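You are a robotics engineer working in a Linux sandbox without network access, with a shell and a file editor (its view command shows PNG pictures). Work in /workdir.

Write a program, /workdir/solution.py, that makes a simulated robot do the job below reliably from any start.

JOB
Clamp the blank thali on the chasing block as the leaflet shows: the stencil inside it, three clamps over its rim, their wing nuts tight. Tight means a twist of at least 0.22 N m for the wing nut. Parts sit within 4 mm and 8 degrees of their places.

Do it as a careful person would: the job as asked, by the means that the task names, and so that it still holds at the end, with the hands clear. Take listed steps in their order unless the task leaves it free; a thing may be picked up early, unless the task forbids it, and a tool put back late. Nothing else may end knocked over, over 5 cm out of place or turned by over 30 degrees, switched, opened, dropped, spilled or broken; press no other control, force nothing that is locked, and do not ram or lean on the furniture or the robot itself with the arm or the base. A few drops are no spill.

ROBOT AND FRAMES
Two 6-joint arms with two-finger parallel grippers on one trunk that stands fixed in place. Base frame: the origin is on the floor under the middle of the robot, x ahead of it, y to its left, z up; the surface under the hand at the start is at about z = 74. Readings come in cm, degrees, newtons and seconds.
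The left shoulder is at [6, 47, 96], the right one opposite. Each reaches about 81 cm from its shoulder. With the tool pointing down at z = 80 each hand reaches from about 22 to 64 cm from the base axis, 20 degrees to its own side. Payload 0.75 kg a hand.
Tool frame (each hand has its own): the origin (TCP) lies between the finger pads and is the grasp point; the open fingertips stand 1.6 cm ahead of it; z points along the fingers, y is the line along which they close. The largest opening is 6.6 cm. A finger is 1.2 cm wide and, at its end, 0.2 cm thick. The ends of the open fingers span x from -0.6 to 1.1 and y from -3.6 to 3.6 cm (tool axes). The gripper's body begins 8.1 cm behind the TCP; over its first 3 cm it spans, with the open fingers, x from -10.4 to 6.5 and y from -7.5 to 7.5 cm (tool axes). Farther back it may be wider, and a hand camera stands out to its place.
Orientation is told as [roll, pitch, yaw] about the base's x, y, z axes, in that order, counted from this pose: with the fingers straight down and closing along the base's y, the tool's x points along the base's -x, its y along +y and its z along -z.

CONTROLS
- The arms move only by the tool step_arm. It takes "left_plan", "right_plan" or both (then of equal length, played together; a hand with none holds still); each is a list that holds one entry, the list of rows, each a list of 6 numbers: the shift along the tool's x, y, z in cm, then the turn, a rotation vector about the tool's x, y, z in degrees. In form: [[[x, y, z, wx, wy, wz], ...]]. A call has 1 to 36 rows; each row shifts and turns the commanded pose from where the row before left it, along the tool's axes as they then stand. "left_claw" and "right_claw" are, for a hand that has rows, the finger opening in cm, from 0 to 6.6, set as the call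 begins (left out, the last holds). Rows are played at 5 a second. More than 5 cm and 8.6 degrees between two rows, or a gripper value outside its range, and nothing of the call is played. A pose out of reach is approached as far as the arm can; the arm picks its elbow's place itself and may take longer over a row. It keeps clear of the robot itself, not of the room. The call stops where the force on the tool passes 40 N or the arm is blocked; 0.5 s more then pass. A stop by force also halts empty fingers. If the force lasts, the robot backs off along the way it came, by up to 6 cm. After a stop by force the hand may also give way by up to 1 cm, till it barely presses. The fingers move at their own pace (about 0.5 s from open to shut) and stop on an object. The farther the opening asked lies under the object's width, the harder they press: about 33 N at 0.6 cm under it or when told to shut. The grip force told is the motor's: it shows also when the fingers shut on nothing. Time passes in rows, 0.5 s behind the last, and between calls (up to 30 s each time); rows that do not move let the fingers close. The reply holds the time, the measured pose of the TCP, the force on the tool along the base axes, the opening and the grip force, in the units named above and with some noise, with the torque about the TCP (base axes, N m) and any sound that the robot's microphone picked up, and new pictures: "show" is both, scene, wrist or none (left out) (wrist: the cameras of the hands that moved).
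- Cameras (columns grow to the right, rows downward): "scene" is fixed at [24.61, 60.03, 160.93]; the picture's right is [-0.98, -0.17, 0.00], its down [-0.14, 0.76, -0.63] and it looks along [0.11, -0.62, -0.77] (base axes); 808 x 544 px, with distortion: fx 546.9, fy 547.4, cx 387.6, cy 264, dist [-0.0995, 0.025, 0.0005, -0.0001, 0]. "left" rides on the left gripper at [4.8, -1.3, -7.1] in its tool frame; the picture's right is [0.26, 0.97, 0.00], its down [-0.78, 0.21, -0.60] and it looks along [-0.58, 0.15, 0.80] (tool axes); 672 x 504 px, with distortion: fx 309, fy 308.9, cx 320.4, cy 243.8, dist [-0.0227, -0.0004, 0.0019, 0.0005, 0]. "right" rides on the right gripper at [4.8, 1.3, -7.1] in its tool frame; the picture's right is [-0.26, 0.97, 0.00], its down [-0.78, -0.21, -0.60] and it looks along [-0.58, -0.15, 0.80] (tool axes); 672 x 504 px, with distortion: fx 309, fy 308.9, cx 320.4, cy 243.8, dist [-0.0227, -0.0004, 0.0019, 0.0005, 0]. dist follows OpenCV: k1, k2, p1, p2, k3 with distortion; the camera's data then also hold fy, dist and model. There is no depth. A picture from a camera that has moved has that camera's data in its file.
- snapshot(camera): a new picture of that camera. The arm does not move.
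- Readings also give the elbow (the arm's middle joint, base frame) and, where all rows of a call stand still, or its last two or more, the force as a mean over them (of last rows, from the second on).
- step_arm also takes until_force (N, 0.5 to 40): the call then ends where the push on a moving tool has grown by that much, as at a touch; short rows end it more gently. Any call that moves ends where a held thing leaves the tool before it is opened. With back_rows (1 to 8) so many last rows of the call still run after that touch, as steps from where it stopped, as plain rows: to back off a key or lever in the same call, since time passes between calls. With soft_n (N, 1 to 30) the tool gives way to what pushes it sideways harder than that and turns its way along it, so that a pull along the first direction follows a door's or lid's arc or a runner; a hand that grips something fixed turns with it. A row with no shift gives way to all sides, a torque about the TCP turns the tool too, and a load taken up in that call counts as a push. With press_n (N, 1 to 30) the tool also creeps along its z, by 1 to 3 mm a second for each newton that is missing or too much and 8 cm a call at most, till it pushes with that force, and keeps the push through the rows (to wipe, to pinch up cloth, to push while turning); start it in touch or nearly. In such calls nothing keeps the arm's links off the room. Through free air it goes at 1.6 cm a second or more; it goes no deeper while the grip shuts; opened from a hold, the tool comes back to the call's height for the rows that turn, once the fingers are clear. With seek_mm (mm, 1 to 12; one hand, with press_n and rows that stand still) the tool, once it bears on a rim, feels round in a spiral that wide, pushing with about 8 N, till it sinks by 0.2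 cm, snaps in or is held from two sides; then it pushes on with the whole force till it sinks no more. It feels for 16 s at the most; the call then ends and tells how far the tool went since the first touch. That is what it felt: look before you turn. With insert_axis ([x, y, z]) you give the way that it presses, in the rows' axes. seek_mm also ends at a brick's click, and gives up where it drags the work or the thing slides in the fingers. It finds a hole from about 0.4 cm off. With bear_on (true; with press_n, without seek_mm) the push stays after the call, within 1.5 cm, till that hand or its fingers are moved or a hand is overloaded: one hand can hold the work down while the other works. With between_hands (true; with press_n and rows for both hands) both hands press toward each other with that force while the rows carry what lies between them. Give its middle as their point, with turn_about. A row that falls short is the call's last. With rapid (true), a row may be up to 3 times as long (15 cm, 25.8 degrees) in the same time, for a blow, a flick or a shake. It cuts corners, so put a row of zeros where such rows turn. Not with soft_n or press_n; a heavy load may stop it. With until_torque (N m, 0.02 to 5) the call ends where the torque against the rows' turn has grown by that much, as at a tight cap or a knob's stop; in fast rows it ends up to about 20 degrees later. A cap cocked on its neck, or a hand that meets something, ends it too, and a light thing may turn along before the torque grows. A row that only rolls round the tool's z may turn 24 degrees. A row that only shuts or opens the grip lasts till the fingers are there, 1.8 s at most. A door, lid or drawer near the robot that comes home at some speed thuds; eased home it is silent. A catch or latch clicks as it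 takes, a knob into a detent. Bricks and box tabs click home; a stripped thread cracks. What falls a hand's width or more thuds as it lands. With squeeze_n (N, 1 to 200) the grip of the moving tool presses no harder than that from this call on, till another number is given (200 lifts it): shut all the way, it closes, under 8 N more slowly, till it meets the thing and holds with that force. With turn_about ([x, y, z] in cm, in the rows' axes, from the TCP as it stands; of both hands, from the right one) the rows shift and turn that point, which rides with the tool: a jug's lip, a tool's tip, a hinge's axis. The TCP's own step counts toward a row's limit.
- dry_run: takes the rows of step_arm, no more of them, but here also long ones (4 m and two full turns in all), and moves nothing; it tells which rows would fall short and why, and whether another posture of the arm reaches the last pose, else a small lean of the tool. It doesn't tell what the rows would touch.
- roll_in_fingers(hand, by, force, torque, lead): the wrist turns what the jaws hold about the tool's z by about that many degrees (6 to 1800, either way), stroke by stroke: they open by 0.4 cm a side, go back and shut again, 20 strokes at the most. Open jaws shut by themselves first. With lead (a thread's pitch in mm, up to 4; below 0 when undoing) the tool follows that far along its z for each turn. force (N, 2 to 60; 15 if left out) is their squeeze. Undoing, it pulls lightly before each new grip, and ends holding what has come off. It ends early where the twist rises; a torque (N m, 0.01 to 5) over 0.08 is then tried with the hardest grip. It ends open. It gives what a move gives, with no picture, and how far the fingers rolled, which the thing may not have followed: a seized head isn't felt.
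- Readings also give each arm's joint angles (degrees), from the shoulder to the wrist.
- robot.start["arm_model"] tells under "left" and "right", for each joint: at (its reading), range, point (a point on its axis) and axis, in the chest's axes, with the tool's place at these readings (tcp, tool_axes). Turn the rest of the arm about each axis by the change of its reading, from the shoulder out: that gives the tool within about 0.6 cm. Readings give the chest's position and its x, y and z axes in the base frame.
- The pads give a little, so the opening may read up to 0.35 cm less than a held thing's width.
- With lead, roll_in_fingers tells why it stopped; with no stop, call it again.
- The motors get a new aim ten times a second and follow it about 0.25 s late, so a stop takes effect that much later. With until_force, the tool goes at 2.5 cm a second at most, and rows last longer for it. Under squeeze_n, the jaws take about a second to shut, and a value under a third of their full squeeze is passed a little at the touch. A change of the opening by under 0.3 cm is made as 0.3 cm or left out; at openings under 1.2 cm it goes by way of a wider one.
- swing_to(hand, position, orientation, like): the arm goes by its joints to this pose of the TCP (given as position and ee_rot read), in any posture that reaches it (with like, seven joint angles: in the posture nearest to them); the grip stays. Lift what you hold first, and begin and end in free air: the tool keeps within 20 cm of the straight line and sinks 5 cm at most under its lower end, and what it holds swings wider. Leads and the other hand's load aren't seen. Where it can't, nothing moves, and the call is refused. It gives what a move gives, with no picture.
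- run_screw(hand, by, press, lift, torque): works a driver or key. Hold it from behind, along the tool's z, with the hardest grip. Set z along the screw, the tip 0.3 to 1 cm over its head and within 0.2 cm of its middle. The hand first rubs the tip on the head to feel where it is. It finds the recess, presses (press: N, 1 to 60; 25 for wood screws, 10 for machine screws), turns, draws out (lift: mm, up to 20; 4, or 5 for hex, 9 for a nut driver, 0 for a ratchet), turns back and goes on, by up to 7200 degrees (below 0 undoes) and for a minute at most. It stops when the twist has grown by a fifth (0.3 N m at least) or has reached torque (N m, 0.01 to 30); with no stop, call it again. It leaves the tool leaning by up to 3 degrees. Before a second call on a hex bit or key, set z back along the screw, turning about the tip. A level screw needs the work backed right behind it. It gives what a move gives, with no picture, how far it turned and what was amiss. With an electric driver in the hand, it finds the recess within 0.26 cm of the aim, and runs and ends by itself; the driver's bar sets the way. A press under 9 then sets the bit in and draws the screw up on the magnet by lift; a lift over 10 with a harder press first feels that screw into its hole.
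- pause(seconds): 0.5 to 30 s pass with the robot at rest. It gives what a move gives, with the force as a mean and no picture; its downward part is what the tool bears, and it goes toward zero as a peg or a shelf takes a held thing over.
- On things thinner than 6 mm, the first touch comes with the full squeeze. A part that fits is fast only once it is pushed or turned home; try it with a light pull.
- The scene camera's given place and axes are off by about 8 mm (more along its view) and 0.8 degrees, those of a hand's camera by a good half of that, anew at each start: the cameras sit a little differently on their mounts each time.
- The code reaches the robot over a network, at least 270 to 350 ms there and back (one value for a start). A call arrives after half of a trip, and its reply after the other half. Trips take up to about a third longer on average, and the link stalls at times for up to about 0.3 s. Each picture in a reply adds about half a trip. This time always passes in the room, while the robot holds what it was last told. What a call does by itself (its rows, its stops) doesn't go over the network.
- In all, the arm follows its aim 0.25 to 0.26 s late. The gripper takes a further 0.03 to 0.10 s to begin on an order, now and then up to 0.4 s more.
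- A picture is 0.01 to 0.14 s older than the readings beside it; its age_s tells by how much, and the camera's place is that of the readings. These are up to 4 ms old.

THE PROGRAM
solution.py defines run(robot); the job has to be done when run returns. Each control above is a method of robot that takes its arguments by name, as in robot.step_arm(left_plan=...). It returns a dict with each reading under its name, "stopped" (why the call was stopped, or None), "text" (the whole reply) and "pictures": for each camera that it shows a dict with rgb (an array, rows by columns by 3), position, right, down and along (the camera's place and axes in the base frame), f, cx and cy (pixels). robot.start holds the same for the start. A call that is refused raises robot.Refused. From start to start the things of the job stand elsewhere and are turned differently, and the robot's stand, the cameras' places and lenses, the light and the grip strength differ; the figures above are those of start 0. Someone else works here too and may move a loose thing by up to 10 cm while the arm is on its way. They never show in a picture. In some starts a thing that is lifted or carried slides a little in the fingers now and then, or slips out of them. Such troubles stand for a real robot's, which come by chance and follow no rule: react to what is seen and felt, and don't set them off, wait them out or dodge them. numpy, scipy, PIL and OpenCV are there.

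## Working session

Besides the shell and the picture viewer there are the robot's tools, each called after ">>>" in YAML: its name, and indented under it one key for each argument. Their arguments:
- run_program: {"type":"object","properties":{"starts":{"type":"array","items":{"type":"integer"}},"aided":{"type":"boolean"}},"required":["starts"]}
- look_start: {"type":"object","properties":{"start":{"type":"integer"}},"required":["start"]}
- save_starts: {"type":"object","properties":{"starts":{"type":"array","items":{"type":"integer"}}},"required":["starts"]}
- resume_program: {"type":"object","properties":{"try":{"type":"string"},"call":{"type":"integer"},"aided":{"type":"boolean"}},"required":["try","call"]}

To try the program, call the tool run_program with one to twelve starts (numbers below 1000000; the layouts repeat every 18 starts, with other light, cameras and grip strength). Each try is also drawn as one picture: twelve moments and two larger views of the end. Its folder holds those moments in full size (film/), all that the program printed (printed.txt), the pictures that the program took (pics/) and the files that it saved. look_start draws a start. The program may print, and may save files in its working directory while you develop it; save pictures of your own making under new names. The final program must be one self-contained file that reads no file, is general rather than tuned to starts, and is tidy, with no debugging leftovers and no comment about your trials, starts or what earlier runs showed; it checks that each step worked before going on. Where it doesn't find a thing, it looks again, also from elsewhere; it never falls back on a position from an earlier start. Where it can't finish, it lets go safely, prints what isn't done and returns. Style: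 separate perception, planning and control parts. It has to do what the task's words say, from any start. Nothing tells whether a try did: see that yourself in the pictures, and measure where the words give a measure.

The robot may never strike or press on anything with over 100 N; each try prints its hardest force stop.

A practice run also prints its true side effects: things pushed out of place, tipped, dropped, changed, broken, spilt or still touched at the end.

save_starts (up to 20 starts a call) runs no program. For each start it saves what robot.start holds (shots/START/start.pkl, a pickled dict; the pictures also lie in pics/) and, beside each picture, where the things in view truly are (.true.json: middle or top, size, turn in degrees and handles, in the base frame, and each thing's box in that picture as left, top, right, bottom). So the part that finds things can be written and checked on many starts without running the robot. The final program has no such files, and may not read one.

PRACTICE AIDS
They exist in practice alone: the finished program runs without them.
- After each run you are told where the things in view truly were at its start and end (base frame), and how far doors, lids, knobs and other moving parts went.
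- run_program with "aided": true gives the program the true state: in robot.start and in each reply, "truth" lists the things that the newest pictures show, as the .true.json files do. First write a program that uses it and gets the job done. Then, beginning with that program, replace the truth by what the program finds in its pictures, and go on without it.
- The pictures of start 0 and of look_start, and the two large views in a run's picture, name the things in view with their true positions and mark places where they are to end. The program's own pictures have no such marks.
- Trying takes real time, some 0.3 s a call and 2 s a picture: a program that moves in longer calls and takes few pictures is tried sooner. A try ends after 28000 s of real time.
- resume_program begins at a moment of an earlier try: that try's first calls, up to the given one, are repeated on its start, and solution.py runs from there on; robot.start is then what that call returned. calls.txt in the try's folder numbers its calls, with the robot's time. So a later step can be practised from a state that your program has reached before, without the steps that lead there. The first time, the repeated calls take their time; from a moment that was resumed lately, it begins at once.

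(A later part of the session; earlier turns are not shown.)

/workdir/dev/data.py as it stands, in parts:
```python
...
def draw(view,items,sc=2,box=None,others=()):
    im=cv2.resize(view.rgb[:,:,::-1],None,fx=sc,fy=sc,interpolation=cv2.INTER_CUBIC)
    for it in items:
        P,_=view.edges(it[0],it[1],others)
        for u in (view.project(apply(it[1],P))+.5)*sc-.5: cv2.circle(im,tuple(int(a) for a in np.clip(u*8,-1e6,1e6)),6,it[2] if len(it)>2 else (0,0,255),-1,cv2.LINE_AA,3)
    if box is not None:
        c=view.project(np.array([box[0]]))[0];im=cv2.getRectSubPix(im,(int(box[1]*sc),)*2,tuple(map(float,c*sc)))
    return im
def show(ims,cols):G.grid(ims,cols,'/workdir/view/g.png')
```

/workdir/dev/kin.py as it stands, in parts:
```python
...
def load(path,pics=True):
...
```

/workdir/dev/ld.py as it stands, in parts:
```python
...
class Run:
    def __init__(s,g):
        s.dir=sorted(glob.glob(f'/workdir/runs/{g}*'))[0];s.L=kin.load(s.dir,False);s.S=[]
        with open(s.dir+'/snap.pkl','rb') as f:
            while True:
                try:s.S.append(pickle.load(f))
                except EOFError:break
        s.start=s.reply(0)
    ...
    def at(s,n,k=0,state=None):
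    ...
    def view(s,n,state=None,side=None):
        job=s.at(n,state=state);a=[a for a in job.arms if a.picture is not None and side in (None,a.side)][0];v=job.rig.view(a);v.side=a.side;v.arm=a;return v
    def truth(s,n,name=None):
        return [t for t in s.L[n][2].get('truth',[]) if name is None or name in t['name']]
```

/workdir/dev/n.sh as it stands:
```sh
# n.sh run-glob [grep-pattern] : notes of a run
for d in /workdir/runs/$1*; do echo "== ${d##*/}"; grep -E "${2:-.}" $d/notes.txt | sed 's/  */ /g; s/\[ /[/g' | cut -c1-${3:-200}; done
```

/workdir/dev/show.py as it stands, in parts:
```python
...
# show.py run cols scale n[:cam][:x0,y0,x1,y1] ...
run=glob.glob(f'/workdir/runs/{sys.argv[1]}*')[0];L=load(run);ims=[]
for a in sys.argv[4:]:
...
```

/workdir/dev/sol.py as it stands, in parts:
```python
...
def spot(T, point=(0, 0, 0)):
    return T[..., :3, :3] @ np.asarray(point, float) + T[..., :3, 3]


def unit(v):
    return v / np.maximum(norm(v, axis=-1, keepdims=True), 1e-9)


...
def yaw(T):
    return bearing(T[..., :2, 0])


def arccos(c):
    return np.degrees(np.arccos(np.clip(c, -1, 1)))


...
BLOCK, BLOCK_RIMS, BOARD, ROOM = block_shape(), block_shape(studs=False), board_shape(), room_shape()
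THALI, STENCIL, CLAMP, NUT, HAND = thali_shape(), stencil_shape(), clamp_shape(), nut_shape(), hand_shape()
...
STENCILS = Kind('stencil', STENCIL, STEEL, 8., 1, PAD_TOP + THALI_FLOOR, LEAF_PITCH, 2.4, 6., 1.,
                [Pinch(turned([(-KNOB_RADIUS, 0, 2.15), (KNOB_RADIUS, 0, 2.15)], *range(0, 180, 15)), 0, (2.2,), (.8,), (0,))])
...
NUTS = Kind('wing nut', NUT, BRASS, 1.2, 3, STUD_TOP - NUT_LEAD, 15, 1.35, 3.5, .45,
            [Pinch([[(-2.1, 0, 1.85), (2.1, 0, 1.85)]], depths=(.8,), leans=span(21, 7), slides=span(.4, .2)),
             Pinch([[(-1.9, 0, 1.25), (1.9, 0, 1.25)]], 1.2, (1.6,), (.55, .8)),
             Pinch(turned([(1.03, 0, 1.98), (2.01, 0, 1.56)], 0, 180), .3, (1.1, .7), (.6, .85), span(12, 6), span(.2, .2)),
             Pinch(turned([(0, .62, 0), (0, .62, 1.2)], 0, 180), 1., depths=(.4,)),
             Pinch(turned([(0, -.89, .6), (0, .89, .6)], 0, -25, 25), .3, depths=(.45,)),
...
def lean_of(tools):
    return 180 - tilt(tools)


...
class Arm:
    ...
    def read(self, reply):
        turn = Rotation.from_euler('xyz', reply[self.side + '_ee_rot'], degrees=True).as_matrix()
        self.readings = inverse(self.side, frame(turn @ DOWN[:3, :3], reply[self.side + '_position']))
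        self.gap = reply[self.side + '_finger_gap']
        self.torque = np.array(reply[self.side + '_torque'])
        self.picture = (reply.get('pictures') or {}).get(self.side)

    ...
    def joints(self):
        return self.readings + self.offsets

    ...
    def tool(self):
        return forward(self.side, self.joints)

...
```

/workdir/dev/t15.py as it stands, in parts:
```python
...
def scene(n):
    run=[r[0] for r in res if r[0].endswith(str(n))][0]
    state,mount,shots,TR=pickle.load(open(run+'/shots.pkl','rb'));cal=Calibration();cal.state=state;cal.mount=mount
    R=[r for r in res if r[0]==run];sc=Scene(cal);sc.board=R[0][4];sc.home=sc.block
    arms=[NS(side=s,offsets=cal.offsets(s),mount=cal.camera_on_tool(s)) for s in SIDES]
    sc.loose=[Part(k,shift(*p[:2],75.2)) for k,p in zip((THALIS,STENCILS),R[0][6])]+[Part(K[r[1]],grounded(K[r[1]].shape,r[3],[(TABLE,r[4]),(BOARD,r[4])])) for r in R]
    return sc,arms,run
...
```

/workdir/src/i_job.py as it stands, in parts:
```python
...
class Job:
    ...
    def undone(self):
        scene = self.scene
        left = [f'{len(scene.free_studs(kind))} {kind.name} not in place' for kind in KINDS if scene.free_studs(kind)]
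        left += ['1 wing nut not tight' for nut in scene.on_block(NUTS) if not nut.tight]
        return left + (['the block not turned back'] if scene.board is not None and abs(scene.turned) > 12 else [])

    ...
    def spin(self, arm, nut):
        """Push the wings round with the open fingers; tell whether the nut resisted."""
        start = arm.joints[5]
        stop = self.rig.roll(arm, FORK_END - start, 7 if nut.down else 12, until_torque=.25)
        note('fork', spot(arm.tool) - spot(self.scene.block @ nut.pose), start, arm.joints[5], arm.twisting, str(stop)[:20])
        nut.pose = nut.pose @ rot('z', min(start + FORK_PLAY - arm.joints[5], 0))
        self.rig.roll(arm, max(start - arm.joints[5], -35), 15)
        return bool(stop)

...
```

View /workdir/runs/025_start14/film.png

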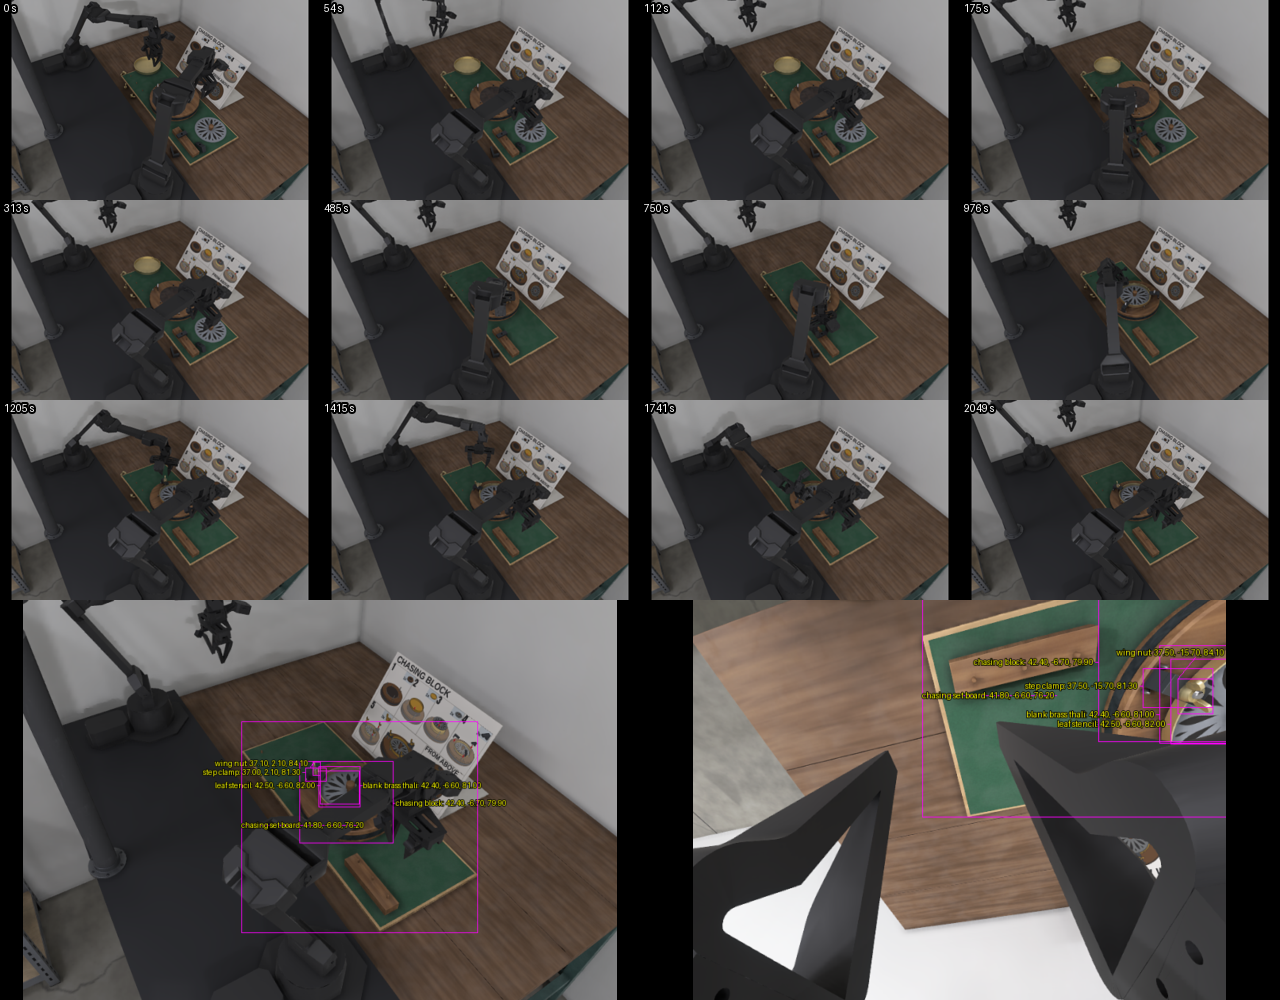

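```bash
cd /workdir/dev && free -g | head -2; cat > vd.py <<'E'
"""vd.py RUN : verdict from logged truth (aided) + stops"""
from ld import *
import sys,re
for d in sorted(glob.glob(f'/workdir/runs/{sys.argv[1]}*')):
    try:L=kin.load(d,False)
    except Exception as e:print(d,e);continue
    if len(L)<60:continue
    last=max([n for n,e in enumerate(L) if sum(t['name']=='wing nut' for t in e[2].get('truth',[]))==3] or [0])
    z=[t['centre'][2] for t in L[last][2].get('truth',[]) if t['name']=='wing nut']
    stops=[(n,re.sub(r'stopped in row |; the commanded.*','',e[2]['stopped'])[:60]) for n,e in enumerate(L) if e[2].get('stopped') and 'until_torque' not in e[1]]
    snd=[(n,m) for n,e in enumerate(L) for m in re.findall(r'(?i)sound[^\n]*',e[2].get('text',''))]
    N=open(d+'/notes.txt').read().splitlines();w=[a.split() for a,b in zip(N,N[1:]) if ' wring ' in a and ' wring ' not in b]
    print(d[14:],len(L),last,z,'wr',[f'{x[2]}/{x[4]}/{x[5]}' for x in w],stops,[(n,s[:40]) for n,s in snd][:6])
E
python3 vd.py 025
```

```text
               total        used        free      shared  buff/cache   available
Mem:               3           0           3           0           0           3
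025_start0 719 718 [84.1, 84.1, 84.1] wr ['22/1.56/0.60', '32/1.60/0.61', '28/1.60/0.62'] [] []
025_start1 704 703 [84.1, 84.1, 84.1] wr ['26/1.17/0.27', '24/1.56/0.70', '34/1.59/0.60', '34/1.65/0.69'] [] []
025_start12 867 866 [84.1, 84.1, 84.1] wr ['50/1.63/0.65', '44/1.67/0.60', '32/1.16/0.30', '14/1.75/0.63'] [(219, '3 (left hand): the force on the tool passed its limit at 40 '), (446, '4 (left hand): the held thing left the tool')] []
025_start14 780 779 [84.1, 84.1, 84.1] wr ['38/1.55/0.62', '32/1.55/0.67', '34/1.62/0.61'] [(276, '4 (left hand): the force on the tool passed its limit at 40 ')] []
025_start2 1001 1000 [84.1, 84.1, 84.1] wr ['48/1.59/0.62', '30/1.65/0.60', '32/1.68/0.63'] [(469, '8 (right hand): the held thing left the tool'), (489, '15 (left hand): the held thing left the tool'), (503, '8 (left hand): the held thing left the tool'), (522, '7 (left hand): the held thing left the tool'), (539, '7 (left hand): the held thing left the tool'), (554, '7 (left hand): the held thing left the tool'), (574, '6 (left hand): the held thing left the tool'), (590, '6 (left hand): the held thing left the tool'), (607, '6 (left hand): the held thing left the tool'), (622, '6 (left hand): the held thing left the tool'), (762, '31 (left hand): the force on the tool passed its limit at 40'), (779, '8 (left hand): the held thing left the tool')] []
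025_start27 847 846 [84.1, 84.1, 84.1] wr ['44/1.55/0.63', '28/1.71/0.61', '34/1.61/0.62'] [(221, '6 (left hand): the held thing left the tool'), (681, '1 (left hand): the held thing left the tool')] []
025_start3 870 869 [84.1, 84.1, 84.1] wr ['60/1.70/0.65', '24/1.57/0.63', '44/1.66/0.63'] [(432, '4 (left hand): the held thing left the tool'), (449, '7 (right hand): the held thing left the tool'), (467, '8 (right hand): the held thing left the tool'), (486, '8 (right hand): the held thing left the tool'), (504, '10 (right hand): the held thing left the tool'), (522, '13 (right hand): the held thing left the tool'), (565, '5 (left hand): the force on the tool passed its limit at 40 ')] []
025_start35 831 728 [84.8, 84.1, 84.1] wr ['36/1.64/0.63', '26/1.16/0.36', '38/1.68/0.64', '36/1.68/0.62'] [(197, '16 (right hand): the held thing left the tool'), (291, '5 (right hand): the held thing left the tool'), (442, '15 (left hand): the held thing left the tool'), (460, '10 (left hand): the held thing left the tool'), (477, '4 (right hand): the held thing left the tool')] []
025_start6 689 688 [84.1, 84.1, 84.1] wr ['48/1.65/0.66', '44/1.65/0.64', '32/1.59/0.61'] [] []
```

```bash
cd /workdir; cat > dev/w.sh <<'E'
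# w.sh RUN from to [regex] [width]
sh /workdir/dev/n.sh "$1" "${4:-.}" ${5:-130} | awk -v a=$2 -v b=$3 '$1+0>=a && $1+0<=b'
E
sed -i 's#/workdir/runs/$1\*;#/workdir/runs/$1\* ;#; s#for d in /workdir/runs/$1\* ; do#[ -d /workdir/runs/$1 ] \&\& G=/workdir/runs/$1 || G="/workdir/runs/$1*"; for d in $G; do#' dev/n.sh; sed -i "s#s.dir=sorted(glob.glob(f'/workdir/runs/{g}\*'))\[0\]#s.dir=sorted(glob.glob(f'/workdir/runs/{g}*'),key=len)[0]#" dev/ld.py; sh dev/w.sh 025_start14 128 156 'PLAN|lower|aim|SEAT|TROUBLE|inspect'; sh dev/w.sh 025_start14 185 208 'PLAN|lower|aim|SEAT|TROUBLE|inspect'; echo; sh dev/w.sh 025_start2 60 84 'PLAN|lower|aim|SEAT|TROUBLE|inspect|grip'
```

```text
133 aim 0.80 54 [-0.06 -0.05 -0.02] [0.32 0.14 5.14 -0.39 -1.75 0.05]
136 aim 0.78 38 [-0.03 -0.05 0.01] [-0.03 -0.05 2.95 -0.08 0.34 -0.13]
137 lower 0 [-0.08 -0.05 2.3 ] 1.95
138 lower 0 [-0.01 0.03 1.78] 1.95
139 lower 0 [0.04 0.03 1.33] 1.95
140 lower 0 [0.03 0.02 0.85] 1.95
141 lower 0 [0.05 0.07 0.59] 1.95
142 lower 0 [0.02 0.08 0.53] 1.95
143 lower 1 [0. 0.1 0.52] 1.95
144 lower 2 [0. 0.1 0.52] 1.95
145 lower 3 [0.03 0.11 0.51] 1.95
146 lower 4 [0.02 0.13 0.47] 1.95
147 lower 5 [0.03 0.12 0.42] 1.95
151 SEAT clamp 0.45 [-0.14 -0.02 0.39 2.56 2.02 4.79]
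151 TROUBLE the clamp does not sit on its seat
185 aim 0.74 60 [-0.02 0.09 -0.02] [0.11 0.06 2.81 0.16 -0.28 0.14]
188 aim 0.74 62 [-0.03 0.06 -0.01] [-0.05 0.02 2.92 0.15 0.21 0.05]
189 lower 0 [-0.12 -0.06 2.39] 5.22
190 lower 0 [-0.03 -0. 1.91] 5.22
191 lower 0 [-0.04 0.01 1.43] 5.22
192 lower 0 [-0.03 0.03 0.95] 5.22
193 lower 0 [-0. 0.05 0.58] 5.22
194 lower 0 [0.03 0.06 0.57] 5.22
195 lower 1 [0.04 0.07 0.57] 5.22
196 lower 2 [0.04 0.08 0.57] 5.22
197 lower 3 [0.05 0.09 0.57] 5.22
198 lower 4 [0.05 0.1 0.58] 5.22
199 lower 5 [0.04 0.09 0.58] 5.22
203 SEAT clamp 0.54 [-0.25 0.09 0.75 0.66 3.36 2.58]
203 TROUBLE the clamp does not sit on its seat
207 PLAN clamp right 0.63 seated True turn 0 at [37.36 -15.97 82.06] 3.43 width 2.00 shown 0.73 leans 13.25 9.88

62 grip 0.78 20 0.27 [0. -0.02 0.02 -0.05 0.23 -0.49]
62 aim 0.54 22 [-0.04 -0.04 -0.04] [0.04 0.05 1.17 -0.17 -0.57 -0. ]
63 lower 0 [0.1 -0.02 0.95] 0.27
64 lower 1 [0.1 -0.05 0.93] 0.27
65 lower 2 [0.13 -0.09 0.87] 0.27
66 lower 3 [0.06 -0.02 0.72] 0.27
67 lower 0 [0.09 -0.03 0.35] 0.27
68 lower 0 [0.11 -0.01 0.23] 0.27
69 lower 1 [0.11 -0.02 0.23] 0.27
70 lower 2 [0.14 -0.02 0.23] 0.30
71 lower 3 [0.16 -0.03 0.22] 0.30
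72 lower 4 [0.17 -0.04 0.21] 0.30
73 lower 5 [0.23 -0.03 0.27] 0.30
77 SEAT thali 0.76 [0.21 0.39 -0.02 0.25 -0.92 -8. ]
77 TROUBLE the thali does not sit on its seat
84 PLAN thali right 0.01 seated True turn 0 at [52.25 -4.99 81.04] 0.95 width 0.20 shown 1.00 leans 0.90 0.07
```

```bash
cd /workdir; for a in "12 215 221" "14 272 279" "3 560 567" "2 756 765"; do set -- $a; echo "-- $1"; sh dev/w.sh 025_start$1 $2 $3 . 150; done; cd dev; python3 - <<'E'
from ld import *
for g,n in ((12,219),(14,276),(3,565),(2,762)):
    r=Run(f'025_start{g}')
    for k in (n-1,n,n+1):
        e=r.L[k];print(g,k,{a:b for a,b in e[1].items() if 'plan' not in a},len(e[1].get('left_plan',[[]])[0]),e[2]['left_position'],e[2]['left_ft_force'],e[2]['left_finger_gap'],np.round(e[2]['left_joint angles']))
E
```

```text
-- 12
216 handle [-0.06 -0.07 -0.01]
217 gaps [0.72, 0.72]
218 turned None [0.45 0.45 0. 0. 0. 8.59] [-28.7, 15.4, 3.4] [-1.2, -13.4, -2.6]
219 turned stopped in row 3 (left hand): the force on the tool passed its limit at 40 N (the readings are from after the stop); the commanded pose is 
-- 14
273 handle [-0.06 -0.1 -0.18]
274 gaps [0.72, 0.72]
275 turned None [-0.41 -2.33 0. 0. 0. -10.28] [-8.2, 32.9, 4.2] [-16.3, -23.9, 3.3]
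276 turned stopped in row 4 (left hand): the force on the tool passed its limit at 40 N (the readings are from after the stop); the commanded pose is 
-- 3
562 handle [0.04 -0.03 -0.26]
563 gaps [0.73, 0.71]
564 turned None [-0.35 -0.1 0. 0. 0. 9.05] [-21.3, 12.1, 3.5] [17.9, 7.9, 0.8]
565 turned stopped in row 5 (left hand): the force on the tool passed its limit at 40 N (the readings are from after the stop); the commanded pose is 
-- 2
760 handle [-0.06 -0.04 -0.05]
761 gaps [1.74, 0.72]
762 turned stopped in row 31 (left hand): the force on the tool passed its limit at 40 N (the readings are from after the stop); the commanded pose is
12 218 {'show': 'none'} 15 [52.44, 8.08, 84.81] [-28.7, 15.4, 3.4] 0.74 [ 38.  49.   0.  55.   5.  62. -22.]
12 219 {'show': 'none'} 4 [53.16, 8.49, 84.78] [18.8, -10.4, 3.9] 0.74 [ 38.  50.   0.  53.   6.  63. -25.]
12 220 {'show': 'none'} 3 [53.13, 8.48, 84.8] [20.4, -11.7, 0.6] 0.72 [ 38.  50.   0.  54.   6.  62. -24.]
14 275 {'show': 'none'} 31 [34.93, -10.19, 84.71] [-8.2, 32.9, 4.2] 0.72 [65. 53.  0. 49. -8. 57. 15.]
14 276 {'show': 'none'} 5 [34.78, -10.7, 84.71] [6.7, -19.3, 3.8] 0.72 [ 66.  54.   0.  46. -10.  59.  21.]
14 277 {'show': 'none'} 3 [34.76, -10.7, 84.71] [-3.2, 4.1, -4.3] 0.72 [ 66.  54.   0.  46. -10.  59.  21.]
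3 564 {'show': 'none'} 11 [45.33, 3.03, 84.64] [-21.3, 12.1, 3.5] 0.73 [ 46.  46.   0.  60.   6.  61. -16.]
3 565 {'show': 'none'} 5 [46.41, 3.39, 84.66] [13.9, -9.4, 4.5] 0.73 [ 44.  48.   0.  56.   9.  65. -26.]
3 566 {'show': 'none'} 3 [46.4, 3.39, 84.66] [14.3, -13.1, 3.0] 0.71 [ 44.  48.   0.  56.   9.  64. -26.]
2 761 {'show': 'none', 'squeeze_n': 12, 'left_claw': 0.0, 'right_claw': 0.0} 6 [39.66, 4.73, 84.93] [-3.5, 7.7, 1.7] 1.74 [ 62.  40.   0.  76. -35.  61.  86.]
2 762 {'show': 'none'} 31 [58.94, 0.28, 91.57] [-7.7, 4.6, 3.4] 0.87 [ 36.  65.   0.  17.  20.  64. -48.]
2 763 {'show': 'none'} 3 [59.46, 0.38, 92.3] [-1.7, 0.3, 3.1] 0.0 [ 36.  67.   0.  13.  20.  65. -47.]
```

```bash
cd /workdir; sh dev/w.sh 025_start2 440 800 'STROKE|stroke|gaps|turned|FORK|PLAN|TROUBLE' 400 | sed 's/np.float64//g; s/stopped in row/STOP/; s/the held thing left the tool.*) \[/LEFT [/; s/; the commanded[^[]*//' | cut -c1-150 | awk '$1<530 || $1>615'; cd dev; python3 - <<'E'
from ld import *
r=Run('025_start2');print(r.L[762][2]['text'][:900]);print(r.L[489][2]['text'][:700])
for n in (455,474,494,508,628,740,755,768,785):
    print(n,[(t['name'][:5],t['yaw'],t['centre']) for t in r.truth(n) if t['name'] in('chasing block','wing nut') and t['centre'][2]>79])
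E
```

```text
455 STROKE -78.53 [(0, (24.0)), (1, (8.0))]
468 gaps [1.83, 0.72]
469 turned STOP 8 (right hand): the held thing left the tool[-0.79 0.96 0. 0. 0. 65.99] [-0.7, 1.2, -1.2] [-0.3, -0.1, -0.1]
474 stroke -78.53 [0.72 -0.12 0. 0. 0. -9.56] [-0.56 -0.31 -0.03 0. 0. 157.23]
474 STROKE -78.61 [(0, (24.0)), (1, (8.0))]
488 gaps [1.74, 0.75]
489 turned STOP 15 (left hand): the held thing left the tool[-0.22 -0.3 0. 0. 0. 41.58] [1.8, -0.4, -0.2] [3.0, 2.2, -0.6]
494 stroke -78.61 [2.57 0.3 -0. 0. 0. -15.2 ] [-3.06 0.36 -0.07 0. 0. 142.49]
494 STROKE -93.36 [(0, (32.0)), (1, (8.0))]
502 gaps [1.74, 0.75]
503 turned STOP 8 (left hand): the held thing left the tool[-1.53 1.86 0. 0. 0. 75.95] [2.3, -3.4, 0.1] [4.5, 2.4, 0.5]
509 stroke -93.36 [1.26 0.15 0.02 0. 0. -8.67] [-4.19 1.05 -0.04 0. 0. 133.9 ]
509 STROKE -94.23 [(0, (32.0)), (1, (16.0))]
521 gaps [1.74, 0.75]
522 turned STOP 7 (left hand): the held thing left the tool[-2.14 2.49 0. 0. 0. 79.69] [1.6, 0.3, 0.3] [0.2, 2.3, 0.1]
528 stroke -94.23 [0.9 0.26 -0.02 0. 0. -6.32] [-4.94 1.4 -0.11 0. 0. 128.53]
528 STROKE -93.92 [(0, (32.0)), (1, (16.0))]
621 gaps [1.77, 0.75]
622 turned STOP 6 (left hand): the held thing left the tool[-2.81 3.85 0. 0. 0. 78.71] [-0.5, 1.2, -0.6] [-1.5, 1.0, -0.2]
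627 stroke -89.20 [0.13 0.03 -0. 0. 0. -0.33] [-5.94 2.42 -0.12 0. 0. 123.23]
627 TROUBLE the block does not turn
630 PLAN wing nut left 5.06 seated True turn 0.00 at [34.94 28.07 74.98] 88.44 width 1.07 shown 0.66 leans 50.13 39.08
647 FORK right 0.00 0.00
749 STROKE -88.96 [(0, (32.0)), (2, (32.0))]
761 gaps [1.74, 0.72]
762 turned STOP 31 (left hand): the force on the tool passed its limit at 40 N (the readings are from after the stop)[-0.93 -0.87 0. 0. 0. 8.85] [-7.7
767 stroke -88.96 [-6.15 -1.89 -0.02 0. 0. -73.28] [-0.93 -1.7 -0.14 0. 0. 50.27]
767 STROKE -50.27 [(1, (16.0)), (2, (8.0))]
778 gaps [1.89, 0.72]
779 turned STOP 8 (left hand): the held thing left the tool[-0.32 -1.01 0. 0. 0. 29.9 ] [-1.8, 2.3, -1.0] [1.3, 0.6, -1.4]
784 stroke -50.27 [-0.63 1.31 0. 0. 0. -0.12] [-2.29 -1.19 -0.14 0. 0. 49.1 ]
784 STROKE -49.10 [(1, (16.0)), (2, (8.0))]
795 gaps [0.54, 0.69]
796 turned None [-0.28 -0.3 0. 0. 0. 8.39] [-22.2, 13.5, 2.6] [-0.8, -9.8, -0.3]
797 turned None [0.33 -0.05 0. 0. 0. 0.25] [-26.3, 15.6, 1.9] [-2.9, -13.2, 0.8]
clock: 2040.8
left_position: [58.94, 0.28, 91.57]
left_ee_rot: [12.2, -36.9, -85.1]
left_ft_force: [-7.7, 4.6, 3.4]
left_torque: [0.29, 0.13, -0.08]
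left_finger_gap: 0.87
left_grasp_force: 0.1
left_joint angles: [36.5, 65.2, 0.0, 17.2, 19.5, 64.2, -47.8]
left_elbow: [29.89, 29.31, 103.22]
right_position: [53.99, -15.88, 85.43]
right_ee_rot: [0.7, -33.4, -38.2]
right_ft_force: [5.0, 8.7, 6.4]
right_torque: [-0.32, 0.22, -0.28]
right_finger_gap: 0.75
right_grasp_force: 18.9
right_joint angles: [43.9, 47.3, 0.0, 62.0, -35.6, 69.0, 94.5]
right_elbow: [24.79, -28.91, 111.98]
left joints allow a turn about the tool's z of: [120.0, -220.0]
right joints allow a turn about the tool's z of: [80.0, -270.0]
chest position: [-0.04, -0.0, 96.01]
chest axes: [[1.0, -0.0001, 0.0003], [0.0001, 1.0, 0.0], [-0.0003, 0.0, 1.0]]
stops so far: 1, the hardest at 40 N
stopped in row 31 (left hand): the force on
clock: 1291.3
left_position: [46.93, 3.24, 85.56]
left_ee_rot: [-17.5, -20.1, 6.6]
left_ft_force: [1.8, -0.4, -0.2]
left_torque: [-0.03, 0.0, -0.01]
left_finger_gap: 0.0
left_grasp_force: 25.1
left_joint angles: [48.8, 39.5, 0.0, 73.9, -8.5, 41.1, 57.4]
left_elbow: [21.59, 29.18, 115.29]
right_position: [47.45, -15.29, 85.37]
right_ee_rot: [-2.5, -9.0, 55.7]
right_ft_force: [3.0, 2.2, -0.6]
right_torque: [-0.13, 0.35, 0.05]
right_finger_gap: 0.75
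right_grasp_force: 23.4
right_joint angles: [37.3, 33.9, 0.0, 80.6, 0.5, 56.1, -18.5]
right_elbow: [23.31, -33.91, 117.59]
left joints allow a turn about the tool's z of: [230.0, -110.0]
right joints allow a turn about the tool's z of: [190.0, -150.
455 [('chasi', 77.0, [52.3, -6.0, 79.9]), ('wing ', 24.0, [42.3, -3.7, 84.1])]
474 [('chasi', 72.0, [51.6, -5.8, 79.9]), ('wing ', 21.0, [41.9, -2.5, 84.1])]
494 [('chasi', 53.0, [49.0, -5.1, 79.9]), ('wing ', 6.0, [40.9, 1.2, 84.1])]
508 [('chasi', 45.0, [48.0, -4.6, 79.9]), ('wing ', 3.0, [40.7, 2.7, 84.1])]
628 [('chasi', 34.0, [46.3, -3.0, 79.9]), ('wing ', -2.0, [40.6, 5.6, 84.1])]
740 [('chasi', 33.0, [46.2, -3.0, 79.9]), ('wing ', -53.0, [41.6, -12.2, 84.1]), ('wing ', -2.0, [40.6, 5.6, 84.1])]
755 [('chasi', 33.0, [46.2, -3.0, 79.9]), ('wing ', -62.0, [41.6, -12.2, 84.1]), ('wing ', -2.0, [40.6, 5.6, 84.1])]
768 [('chasi', -41.0, [51.3, -6.9, 79.9]), ('wing ', -136.0, [41.2, -5.0, 84.1]), ('wing ', -77.0, [58.0, 0.8, 84.1])]
785 [('chasi', -48.0, [49.9, -6.6, 79.9]), ('wing ', -138.0, [40.1, -3.4, 84.1]), ('wing ', -84.0, [57.5, 0.2, 84.1])]
```

```bash
cd /workdir/dev; cat > t23.py <<'E'
from ld import *
import sys
for d in sorted(glob.glob(f'/workdir/runs/{sys.argv[1]}*')):
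    if not glob.glob(d+'/calls.txt'):continue
    r=Run(d.split('/')[-1]);N=open(d+'/notes.txt').read().replace('[',' ').replace(']',' ').splitlines();out=d[-8:]
    for i,l in enumerate(N):
        w=l.split()
        if w[1]=='SEAT' and w[2] in('thali','stencil'):
            n=int(w[0]);j=r.at(n);B=j.scene.block
            low=[x.split() for x in N[:i] if ' lower ' in x][-1];aim=[x.split() for x in N[:i] if ' aim ' in x][-1]
            T={t['name']:np.array(t['centre']) for t in r.truth(n)};t=[v for k,v in T.items() if w[2] in k][0]-T['chasing block']
            j2=r.at(n+1);p=[p for p in j2.scene.mounted if p.kind.name==w[2]]
            seen=(B[:3,:3]@spot(p[0].pose))[:2].round(2) if p else None
            out+=f' | {w[2][:3]} low {low[3]},{low[4]},{low[5]} seen {seen} true {t[:2].round(1)}'
    print(out)
E
python3 t23.py 025
```

```text
5_start0 | tha low -0.14,0.17,0.14 seen [-0.03 -0.01] true [0.  0.1] | ste low 0.06,0.04,0.14 seen [0.07 0.05] true [0.1 0.1]
5_start1 | tha low 0.01,-0.19,0.08 seen [ 0.12 -0.09] true [ 0.1 -0.1] | ste low 0.11,0.06,0.15 seen [0.05 0.03] true [0.1 0.1]
_start12 | tha low 0.05,-0.04,0.04 seen [0.14 0.05] true [0.1 0. ] | ste low 0.13,0.01,0.13 seen [0.18 0.03] true [0.2 0. ]
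_start14 | tha low -0.,-0.24,1.23 seen [-0.08  0.01] true [-0.1  0. ] | ste low 0.14,0.08,0.16 seen [0.1  0.13] true [0.1 0.1]
5_start2 | tha low 0.23,-0.03,0.27 seen None true [0.3 0. ] | tha low -0.09,-0.07,0.1 seen [ 0.02 -0.19] true [ 0.  -0.2] | ste low 0.03,0.07,0.14 seen [0.08 0.09] true [0.1 0. ]
_start27 | tha low -0.08,-0.05,0. seen [-0.08 -0.08] true [-0.1 -0.1] | ste low 0.01,0.01,0.13 seen [-0.02  0.05] true [0.  0.1]
5_start3 | tha low -0.02,0.05,0.06 seen [0.23 0.05] true [0.2 0. ] | ste low 0.05,0.04,0.11 seen [0.11 0.06] true [0.1 0. ]
_start35 | tha low -0.03,-0.02,0.15 seen [0.05 0.07] true [0. 0.] | ste low 0.07,-0.03,0.2 seen [0.08 0.02] true [0.1 0. ]
5_start6 | tha low -0.05,-0.05,0.05 seen [-0.12 -0.18] true [-0.1 -0.2] | ste low 0.2,0.18,0.21 seen [0.2  0.09] true [0.2 0.1]
```

```bash
cd /workdir; sh dev/w.sh 025_start27 72 80 . 140; sh dev/w.sh 025_start27 212 224 'PLAN|pre|down|gap|grip|TROUBLE' 160;  sh dev/w.sh 025_start27 590 684 'PLAN|aim|TROUBLE|lower 5' 140; sh dev/w.sh 025_start0 540 556 . 140
```

```text
74 SEAT thali 0.93 [-0.03 -0.11 0.11 0. 0.13 -8. ]
74 PLAN stencil right 0.13 seated True turn 0 at [43.12 -30.52 77.21] 0.29 width 2.36 shown 1.00 leans 0.24 0.19
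76 pre 0.30 327 [-0.06 0.07 -0.13]
76 TROUBLE the stencil is no longer there
80 block 0.83 224 [-0.05 -0.03 -0. 0.14 0.01 -0.06]
217 pre 0.78 133 [-0.02 -0.28 -0.26]
219 down [0.05 -0.06 -0.14]
220 gap 4.12 3.80
221 TROUBLE the wing nut has slipped
590 aim 0.35 25 [0. -0. 0.] [-0.1 -0.03 1.25 -0.45 -0.25 -0. ]
592 aim 0.28 29 [0.03 -0.01 0.02] [-0.01 -0.09 1.39 -0.03 -0.03 -0. ]
599 lower 5 [-0.04 -0.27 1. ] 0.99
600 aim 0.30 22 [0.02 -0.01 -0. ] [0.24 -0.24 1.08 0.2 -1.63 0. ]
606 aim 0.37 32 [0.02 -0.01 0.01] [0.02 -0.03 1.48 -0.28 -0.14 -0. ]
613 lower 5 [0.1 -0.29 1. ] 0.99
614 aim 0.43 22 [0.02 -0.02 0. ] [0.3 -0.15 1.05 -0.09 -0.87 -0. ]
618 aim 0.38 29 [0.03 -0.01 -0.01] [-0.02 -0.11 1.33 -0.25 0.65 0. ]
621 aim 0.34 25 [0.03 -0.02 0.02] [-0.03 0.03 1.27 -0.06 -0.03 -0. ]
629 lower 5 [0.1 -0.35 0.98] 0.99
630 aim 0.44 22 [0.05 -0.02 0. ] [0.35 -0.2 1.04 -0.28 -0.73 -0. ]
634 aim 0.42 27 [0.03 -0.04 0.07] [0.13 0.04 1.3 0.09 -0.2 0. ]
637 aim 0.39 32 [0.03 -0.03 0.03] [0.08 0.05 1.46 0.17 -0.3 0. ]
644 lower 5 [0.13 -0.31 0.99] 0.99
645 aim 0.44 22 [0.05 -0.02 -0. ] [0.34 -0.08 1.05 0.78 -0.66 0. ]
650 aim 0.34 25 [-0.04 0.01 0.03] [0.04 0.03 1.24 -0.06 0.85 0. ]
657 lower 5 [0.12 -0.29 1. ] 0.99
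658 aim 0.35 22 [0.06 -0.02 0. ] [0.21 -0.22 1.03 -0.2 0. 0. ]
658 TROUBLE the wing nut does not go onto its seat
670 PLAN wing nut left 4.99 seated True turn 0.00 at [44.91 24.59 76.29] 96.00 width 1.07 shown 0.75 leans 47.49 49.30
681 TROUBLE stopped on the way: stopped in row 1 (left hand): the held thing left the tool; the commanded pose is now the measured one
540 wring 26 35.45 1.60 0.48
541 wring 28 36.95 1.60 0.56
542 wring 30 38.77 1.60 0.59
543 wring 32 40.88 1.60 0.61
546 PLAN wing nut left 11.63 seated False turn 0.00 at [24.48 16.07 75.01] 135.75 width 4.20 shown 0.82 leans 6.00 34.04
547 pre 0.34 159 [-0.09 0.18 -0. ]
547 TROUBLE the wing nut is no longer there
551 block 0.76 153 [-0.04 0.02 -0.01 0.03 -0.29 0.26]
```

```bash
cd /workdir; sh dev/w.sh 025_start27 592 613 'lower|grip' 140 | head -12; cd dev; python3 - <<'E'
from ld import *
r=Run('025_start27')
print([t['centre'] for n in (40,74,76,84) for t in r.truth(n,'stencil')])
r0=Run('025_start0');print([[t['centre'] for t in r0.truth(n,'wing nut') if t['centre'][2]<79] for n in (40,535,547,556)])
ims=[]
for n in (592,600,621):
    j=r.at(n,k=9);v=r.view(n);a=v.arm;sc=j.scene;a=[x for x in j.arms if x.side==a.side][0]
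    P=a.tool@a.load.pose
    ims.append(draw(v,[(BLOCK,sc.block),(NUT,P)],1.5,(spot(P),330),[]))
    T=r.truth(n);print(n,[t['centre'] for t in T if t['name']=='wing nut' and t['centre'][2]>84.5],spot(P,NUT.middle),[ (t['centre'],t['yaw']) for t in T if t['name']=='chasing block'],spot(sc.block),yaw(sc.block),lean_of(a.tool),a.joints.round())
show(ims,3)
E
```

```text
592 grip 0.77 110 0.99 [0. 0. -0. 0.08 0.06 0.02]
593 lower 0 [0.08 -0.08 1.02] 0.99
594 lower 0 [0.12 -0.13 1. ] 0.99
595 lower 1 [0.12 -0.14 1.01] 0.99
596 lower 2 [0.05 -0.19 1.02] 0.99
597 lower 3 [0.01 -0.15 0.97] 0.99
598 lower 4 [0.01 -0.15 0.96] 0.99
599 lower 5 [-0.04 -0.27 1. ] 0.99
600 grip 0.79 107 0.99 [-0. -0. -0.03 -1. 0.54 0.9 ]
606 grip 0.80 106 0.99 [-0. -0.01 -0. -0.41 -0.07 -0.34]
607 lower 0 [0.12 -0.18 1.02] 0.99
608 lower 0 [0.12 -0.19 1.01] 0.99
[[42.4, -30.4, 76.9], [42.4, -30.4, 76.9], [42.4, -30.4, 76.9], [42.4, -30.4, 76.9]]
[[[24.5, 15.9, 75.0], [23.0, 26.3, 74.8], [31.1, 18.2, 76.0]], [[24.4, 16.2, 74.8]], [[24.4, 16.2, 74.8]], [[24.4, 16.2, 74.8]]]
592 [[32.2, -14.6, 86.1]] [ 32.77 -14.68  86.18] [([37.2, -5.5, 79.9], -90.0)] [37.87 -5.65 75.16] 0.5039531534001894 49.63857562678689 [-55.  51.  57. -53.  53. 111.]
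600 [[32.3, -14.9, 85.8]] [ 32.81 -14.93  85.85] [([37.2, -5.5, 79.9], -90.0)] [37.87 -5.65 75.16] 0.5039531534001894 49.99870451198788 [-55.  52.  56. -53.  53. 112.]
621 [[32.3, -14.6, 86.1]] [ 32.83 -14.58  86.06] [([37.2, -5.5, 79.9], -90.0)] [37.87 -5.65 75.16] 0.5039531534001894 49.672689535474206 [-55.  52.  55. -53.  55. 111.]
```

View /workdir/view/g.png

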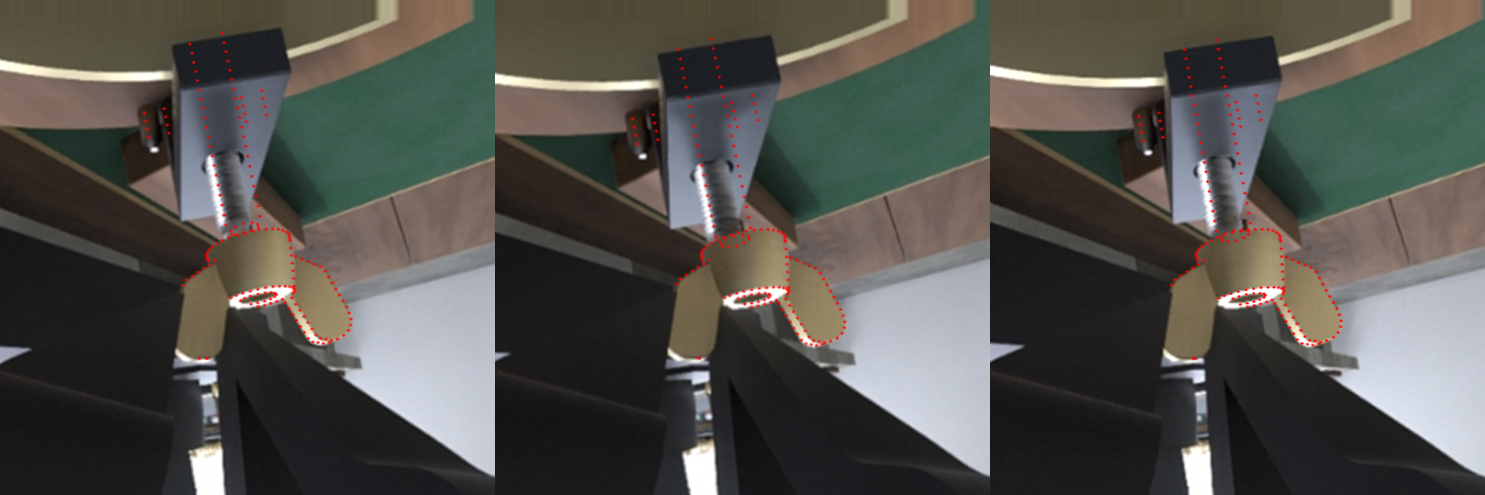

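```bash
cd /workdir; sh dev/w.sh 025_start14 55 75 'lower|grip|aim|SEAT' 120 | head -16; sh dev/w.sh 025_start2 262 292 'PLAN|SEAT|TROUBLE|block|lower 5' 120;sh dev/w.sh 025_start2 812 842 'PLAN|SEAT|TROUBLE|aim|lower' 120; cd dev; python3 - <<'E'
from ld import *
ims=[]
r=Run('025_start27');j=r.at(74,k=9);v=r.view(76);p=[p for p in j.scene.loose if p.kind is STENCILS][0];ims.append(draw(v,[(STENCIL,p.pose)],.8));print(spot(p.pose),yaw(p.pose),r.truth(76,'stencil')[0]['yaw'])
r=Run('025_start0');j=r.at(546,k=9);v=r.view(547);p=[p for p in j.scene.loose if p.kind is NUTS][0];ims.append(draw(v,[(NUT,p.pose)],1.2,(p.middle,330)))
r=Run('025_start2');v=r.view(290);j=r.at(290);ims.append(draw(v,[(BLOCK,j.scene.block)],.8))
show(ims,3)
E
```

```text
74 grip 0.64 14 0.23 [-0.55 -0.01 0.83 -13.35 -14.03 -1.42]
75 grip 0.61 16 0.23 [-0.02 0. -0.02 -0.1 0.83 -0.88]
75 aim 0.59 26 [-0. 0.02 0. ] [-0.01 0.46 5.43 -0.07 1.04 0. ]
268 lower 5 [0.1 -0.05 0.59] 1.95
272 SEAT clamp 0.80 [-0.49 -0.1 0.67 0.52 10.71 -0.59]
272 TROUBLE the clamp does not sit on its seat
276 block 0.81 237 [-0.04 -0.09 -0.06 -0.11 -0.04 0.52]
276 PLAN clamp right 0.25 seated True turn 0 at [42. -3.16 82.03] 10.72 width 2.00 shown 0.75 leans 14.34 3.62
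282 block 0.57 143 [-0.31 0.04 0.05 0.91 3.67 0.26]
290 block 0.53 135 [-0.35 0.09 -0.01 1.25 4.01 0.13]
290 TROUBLE the block is not where it was
817 PLAN wing nut left 2.48 seated True turn 0.00 at [49.11 25.76 76.42] 1.52 width 4.20 shown 0.84 leans 45.67 46.84
824 aim 0.78 81 [0.01 0.03 -0.09] [-0.25 0.11 3.13 0.01 1.41 -0. ]
827 aim 0.82 55 [-0. 0.03 -0.04] [-0.01 -0.01 1.21 -0.36 0.1 0. ]
828 lower 0 [0.1 -0.03 0.87] 4.11
829 lower 0 [0.17 -0.12 0.82] 4.11
830 lower 1 [0.14 -0.16 0.79] 4.11
831 lower 2 [0.07 -0.1 0.82] 4.11
832 lower 3 [-0.17 -0.09 0.37] 4.02
833 lower 0 [-0.18 -0.07 0.27] 4.02
834 lower 1 [-0.17 -0.09 0.18] 4.02
835 lower 2 [-0.1 -0.15 0.06] 4.02
839 SEAT wing nut 0.53 [-0.07 -0.33 -0.13 -5.87 1.14 9.77]
839 TROUBLE the wing nut does not sit on its seat
842 PLAN wing nut right 0.06 seated True turn 0.00 at [46.02 -13.57 84.64] 5.97 width 4.20 shown 0.84 leans 4.95 1.07
[ 43.12 -30.52  75.51] 0.6794406146532418 -90.0
```

View /workdir/view/g.png

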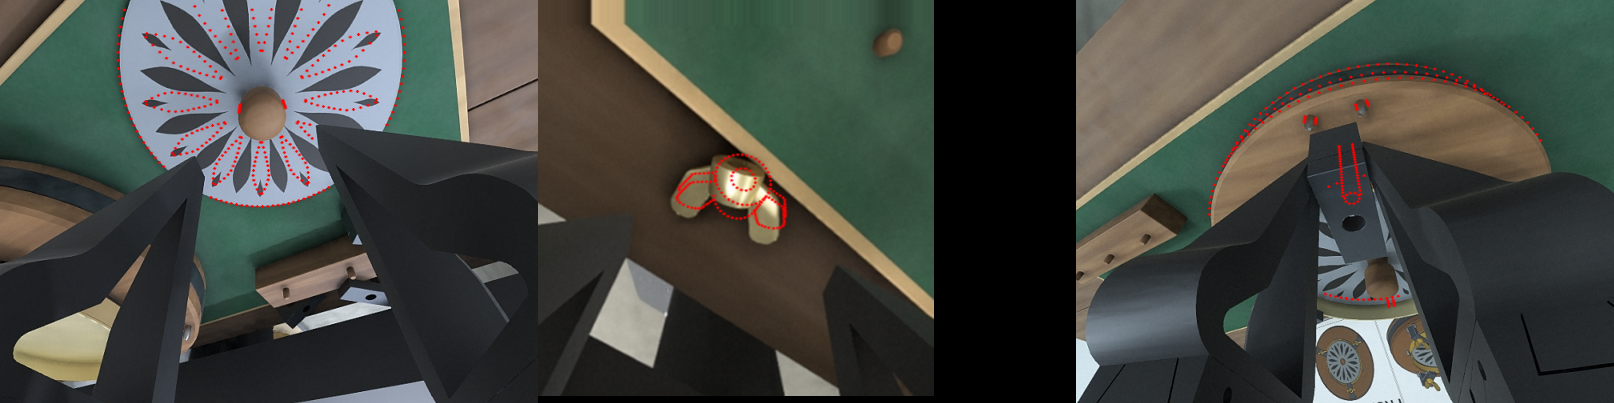

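```bash
cd /workdir/dev; ls -t ../view | head -40 | tr '\n' ' '; python3 - <<'E'
from ld import *
best=[]
for g in ('025_start27','025_start12','025_start3','025_start35'):
    r=Run(g)
    for n,e in enumerate(r.L):
        t=[t for t in e[2].get('truth',[]) if 'leaflet' in t['name']]
        for c,p in (e[2].get('pictures') or {}).items():
            if t and c!='scene':
                d=np.array(t[0]['centre'])-p['position'];ang=arccos(unit(d)@np.array(p['along']))
                if ang<36:best.append((round(norm(d),1),round(ang),g,n,c))
print(sorted(best)[:12])
E
ls ../runs/00[2-9]*/pics ../runs/01[0-4]*/pics | wc -l
```

```text
g.png a.png m2.png m1.png m0.png [(np.float64(25.4), 25, '025_start3', 536, 'right'), (np.float64(29.2), 26, '025_start35', 429, 'left'), (np.float64(30.2), 17, '025_start35', 204, 'left'), (np.float64(30.4), 22, '025_start12', 476, 'left'), (np.float64(32.6), 10, '025_start3', 194, 'left'), (np.float64(33.8), 35, '025_start35', 320, 'right'), (np.float64(34.5), 21, '025_start35', 449, 'left'), (np.float64(35.6), 19, '025_start35', 467, 'left'), (np.float64(35.8), 29, '025_start27', 697, 'right'), (np.float64(36.9), 28, '025_start27', 236, 'right'), (np.float64(37.4), 19, '025_start12', 170, 'right'), (np.float64(39.8), 34, '025_start35', 637, 'left')]
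923
```

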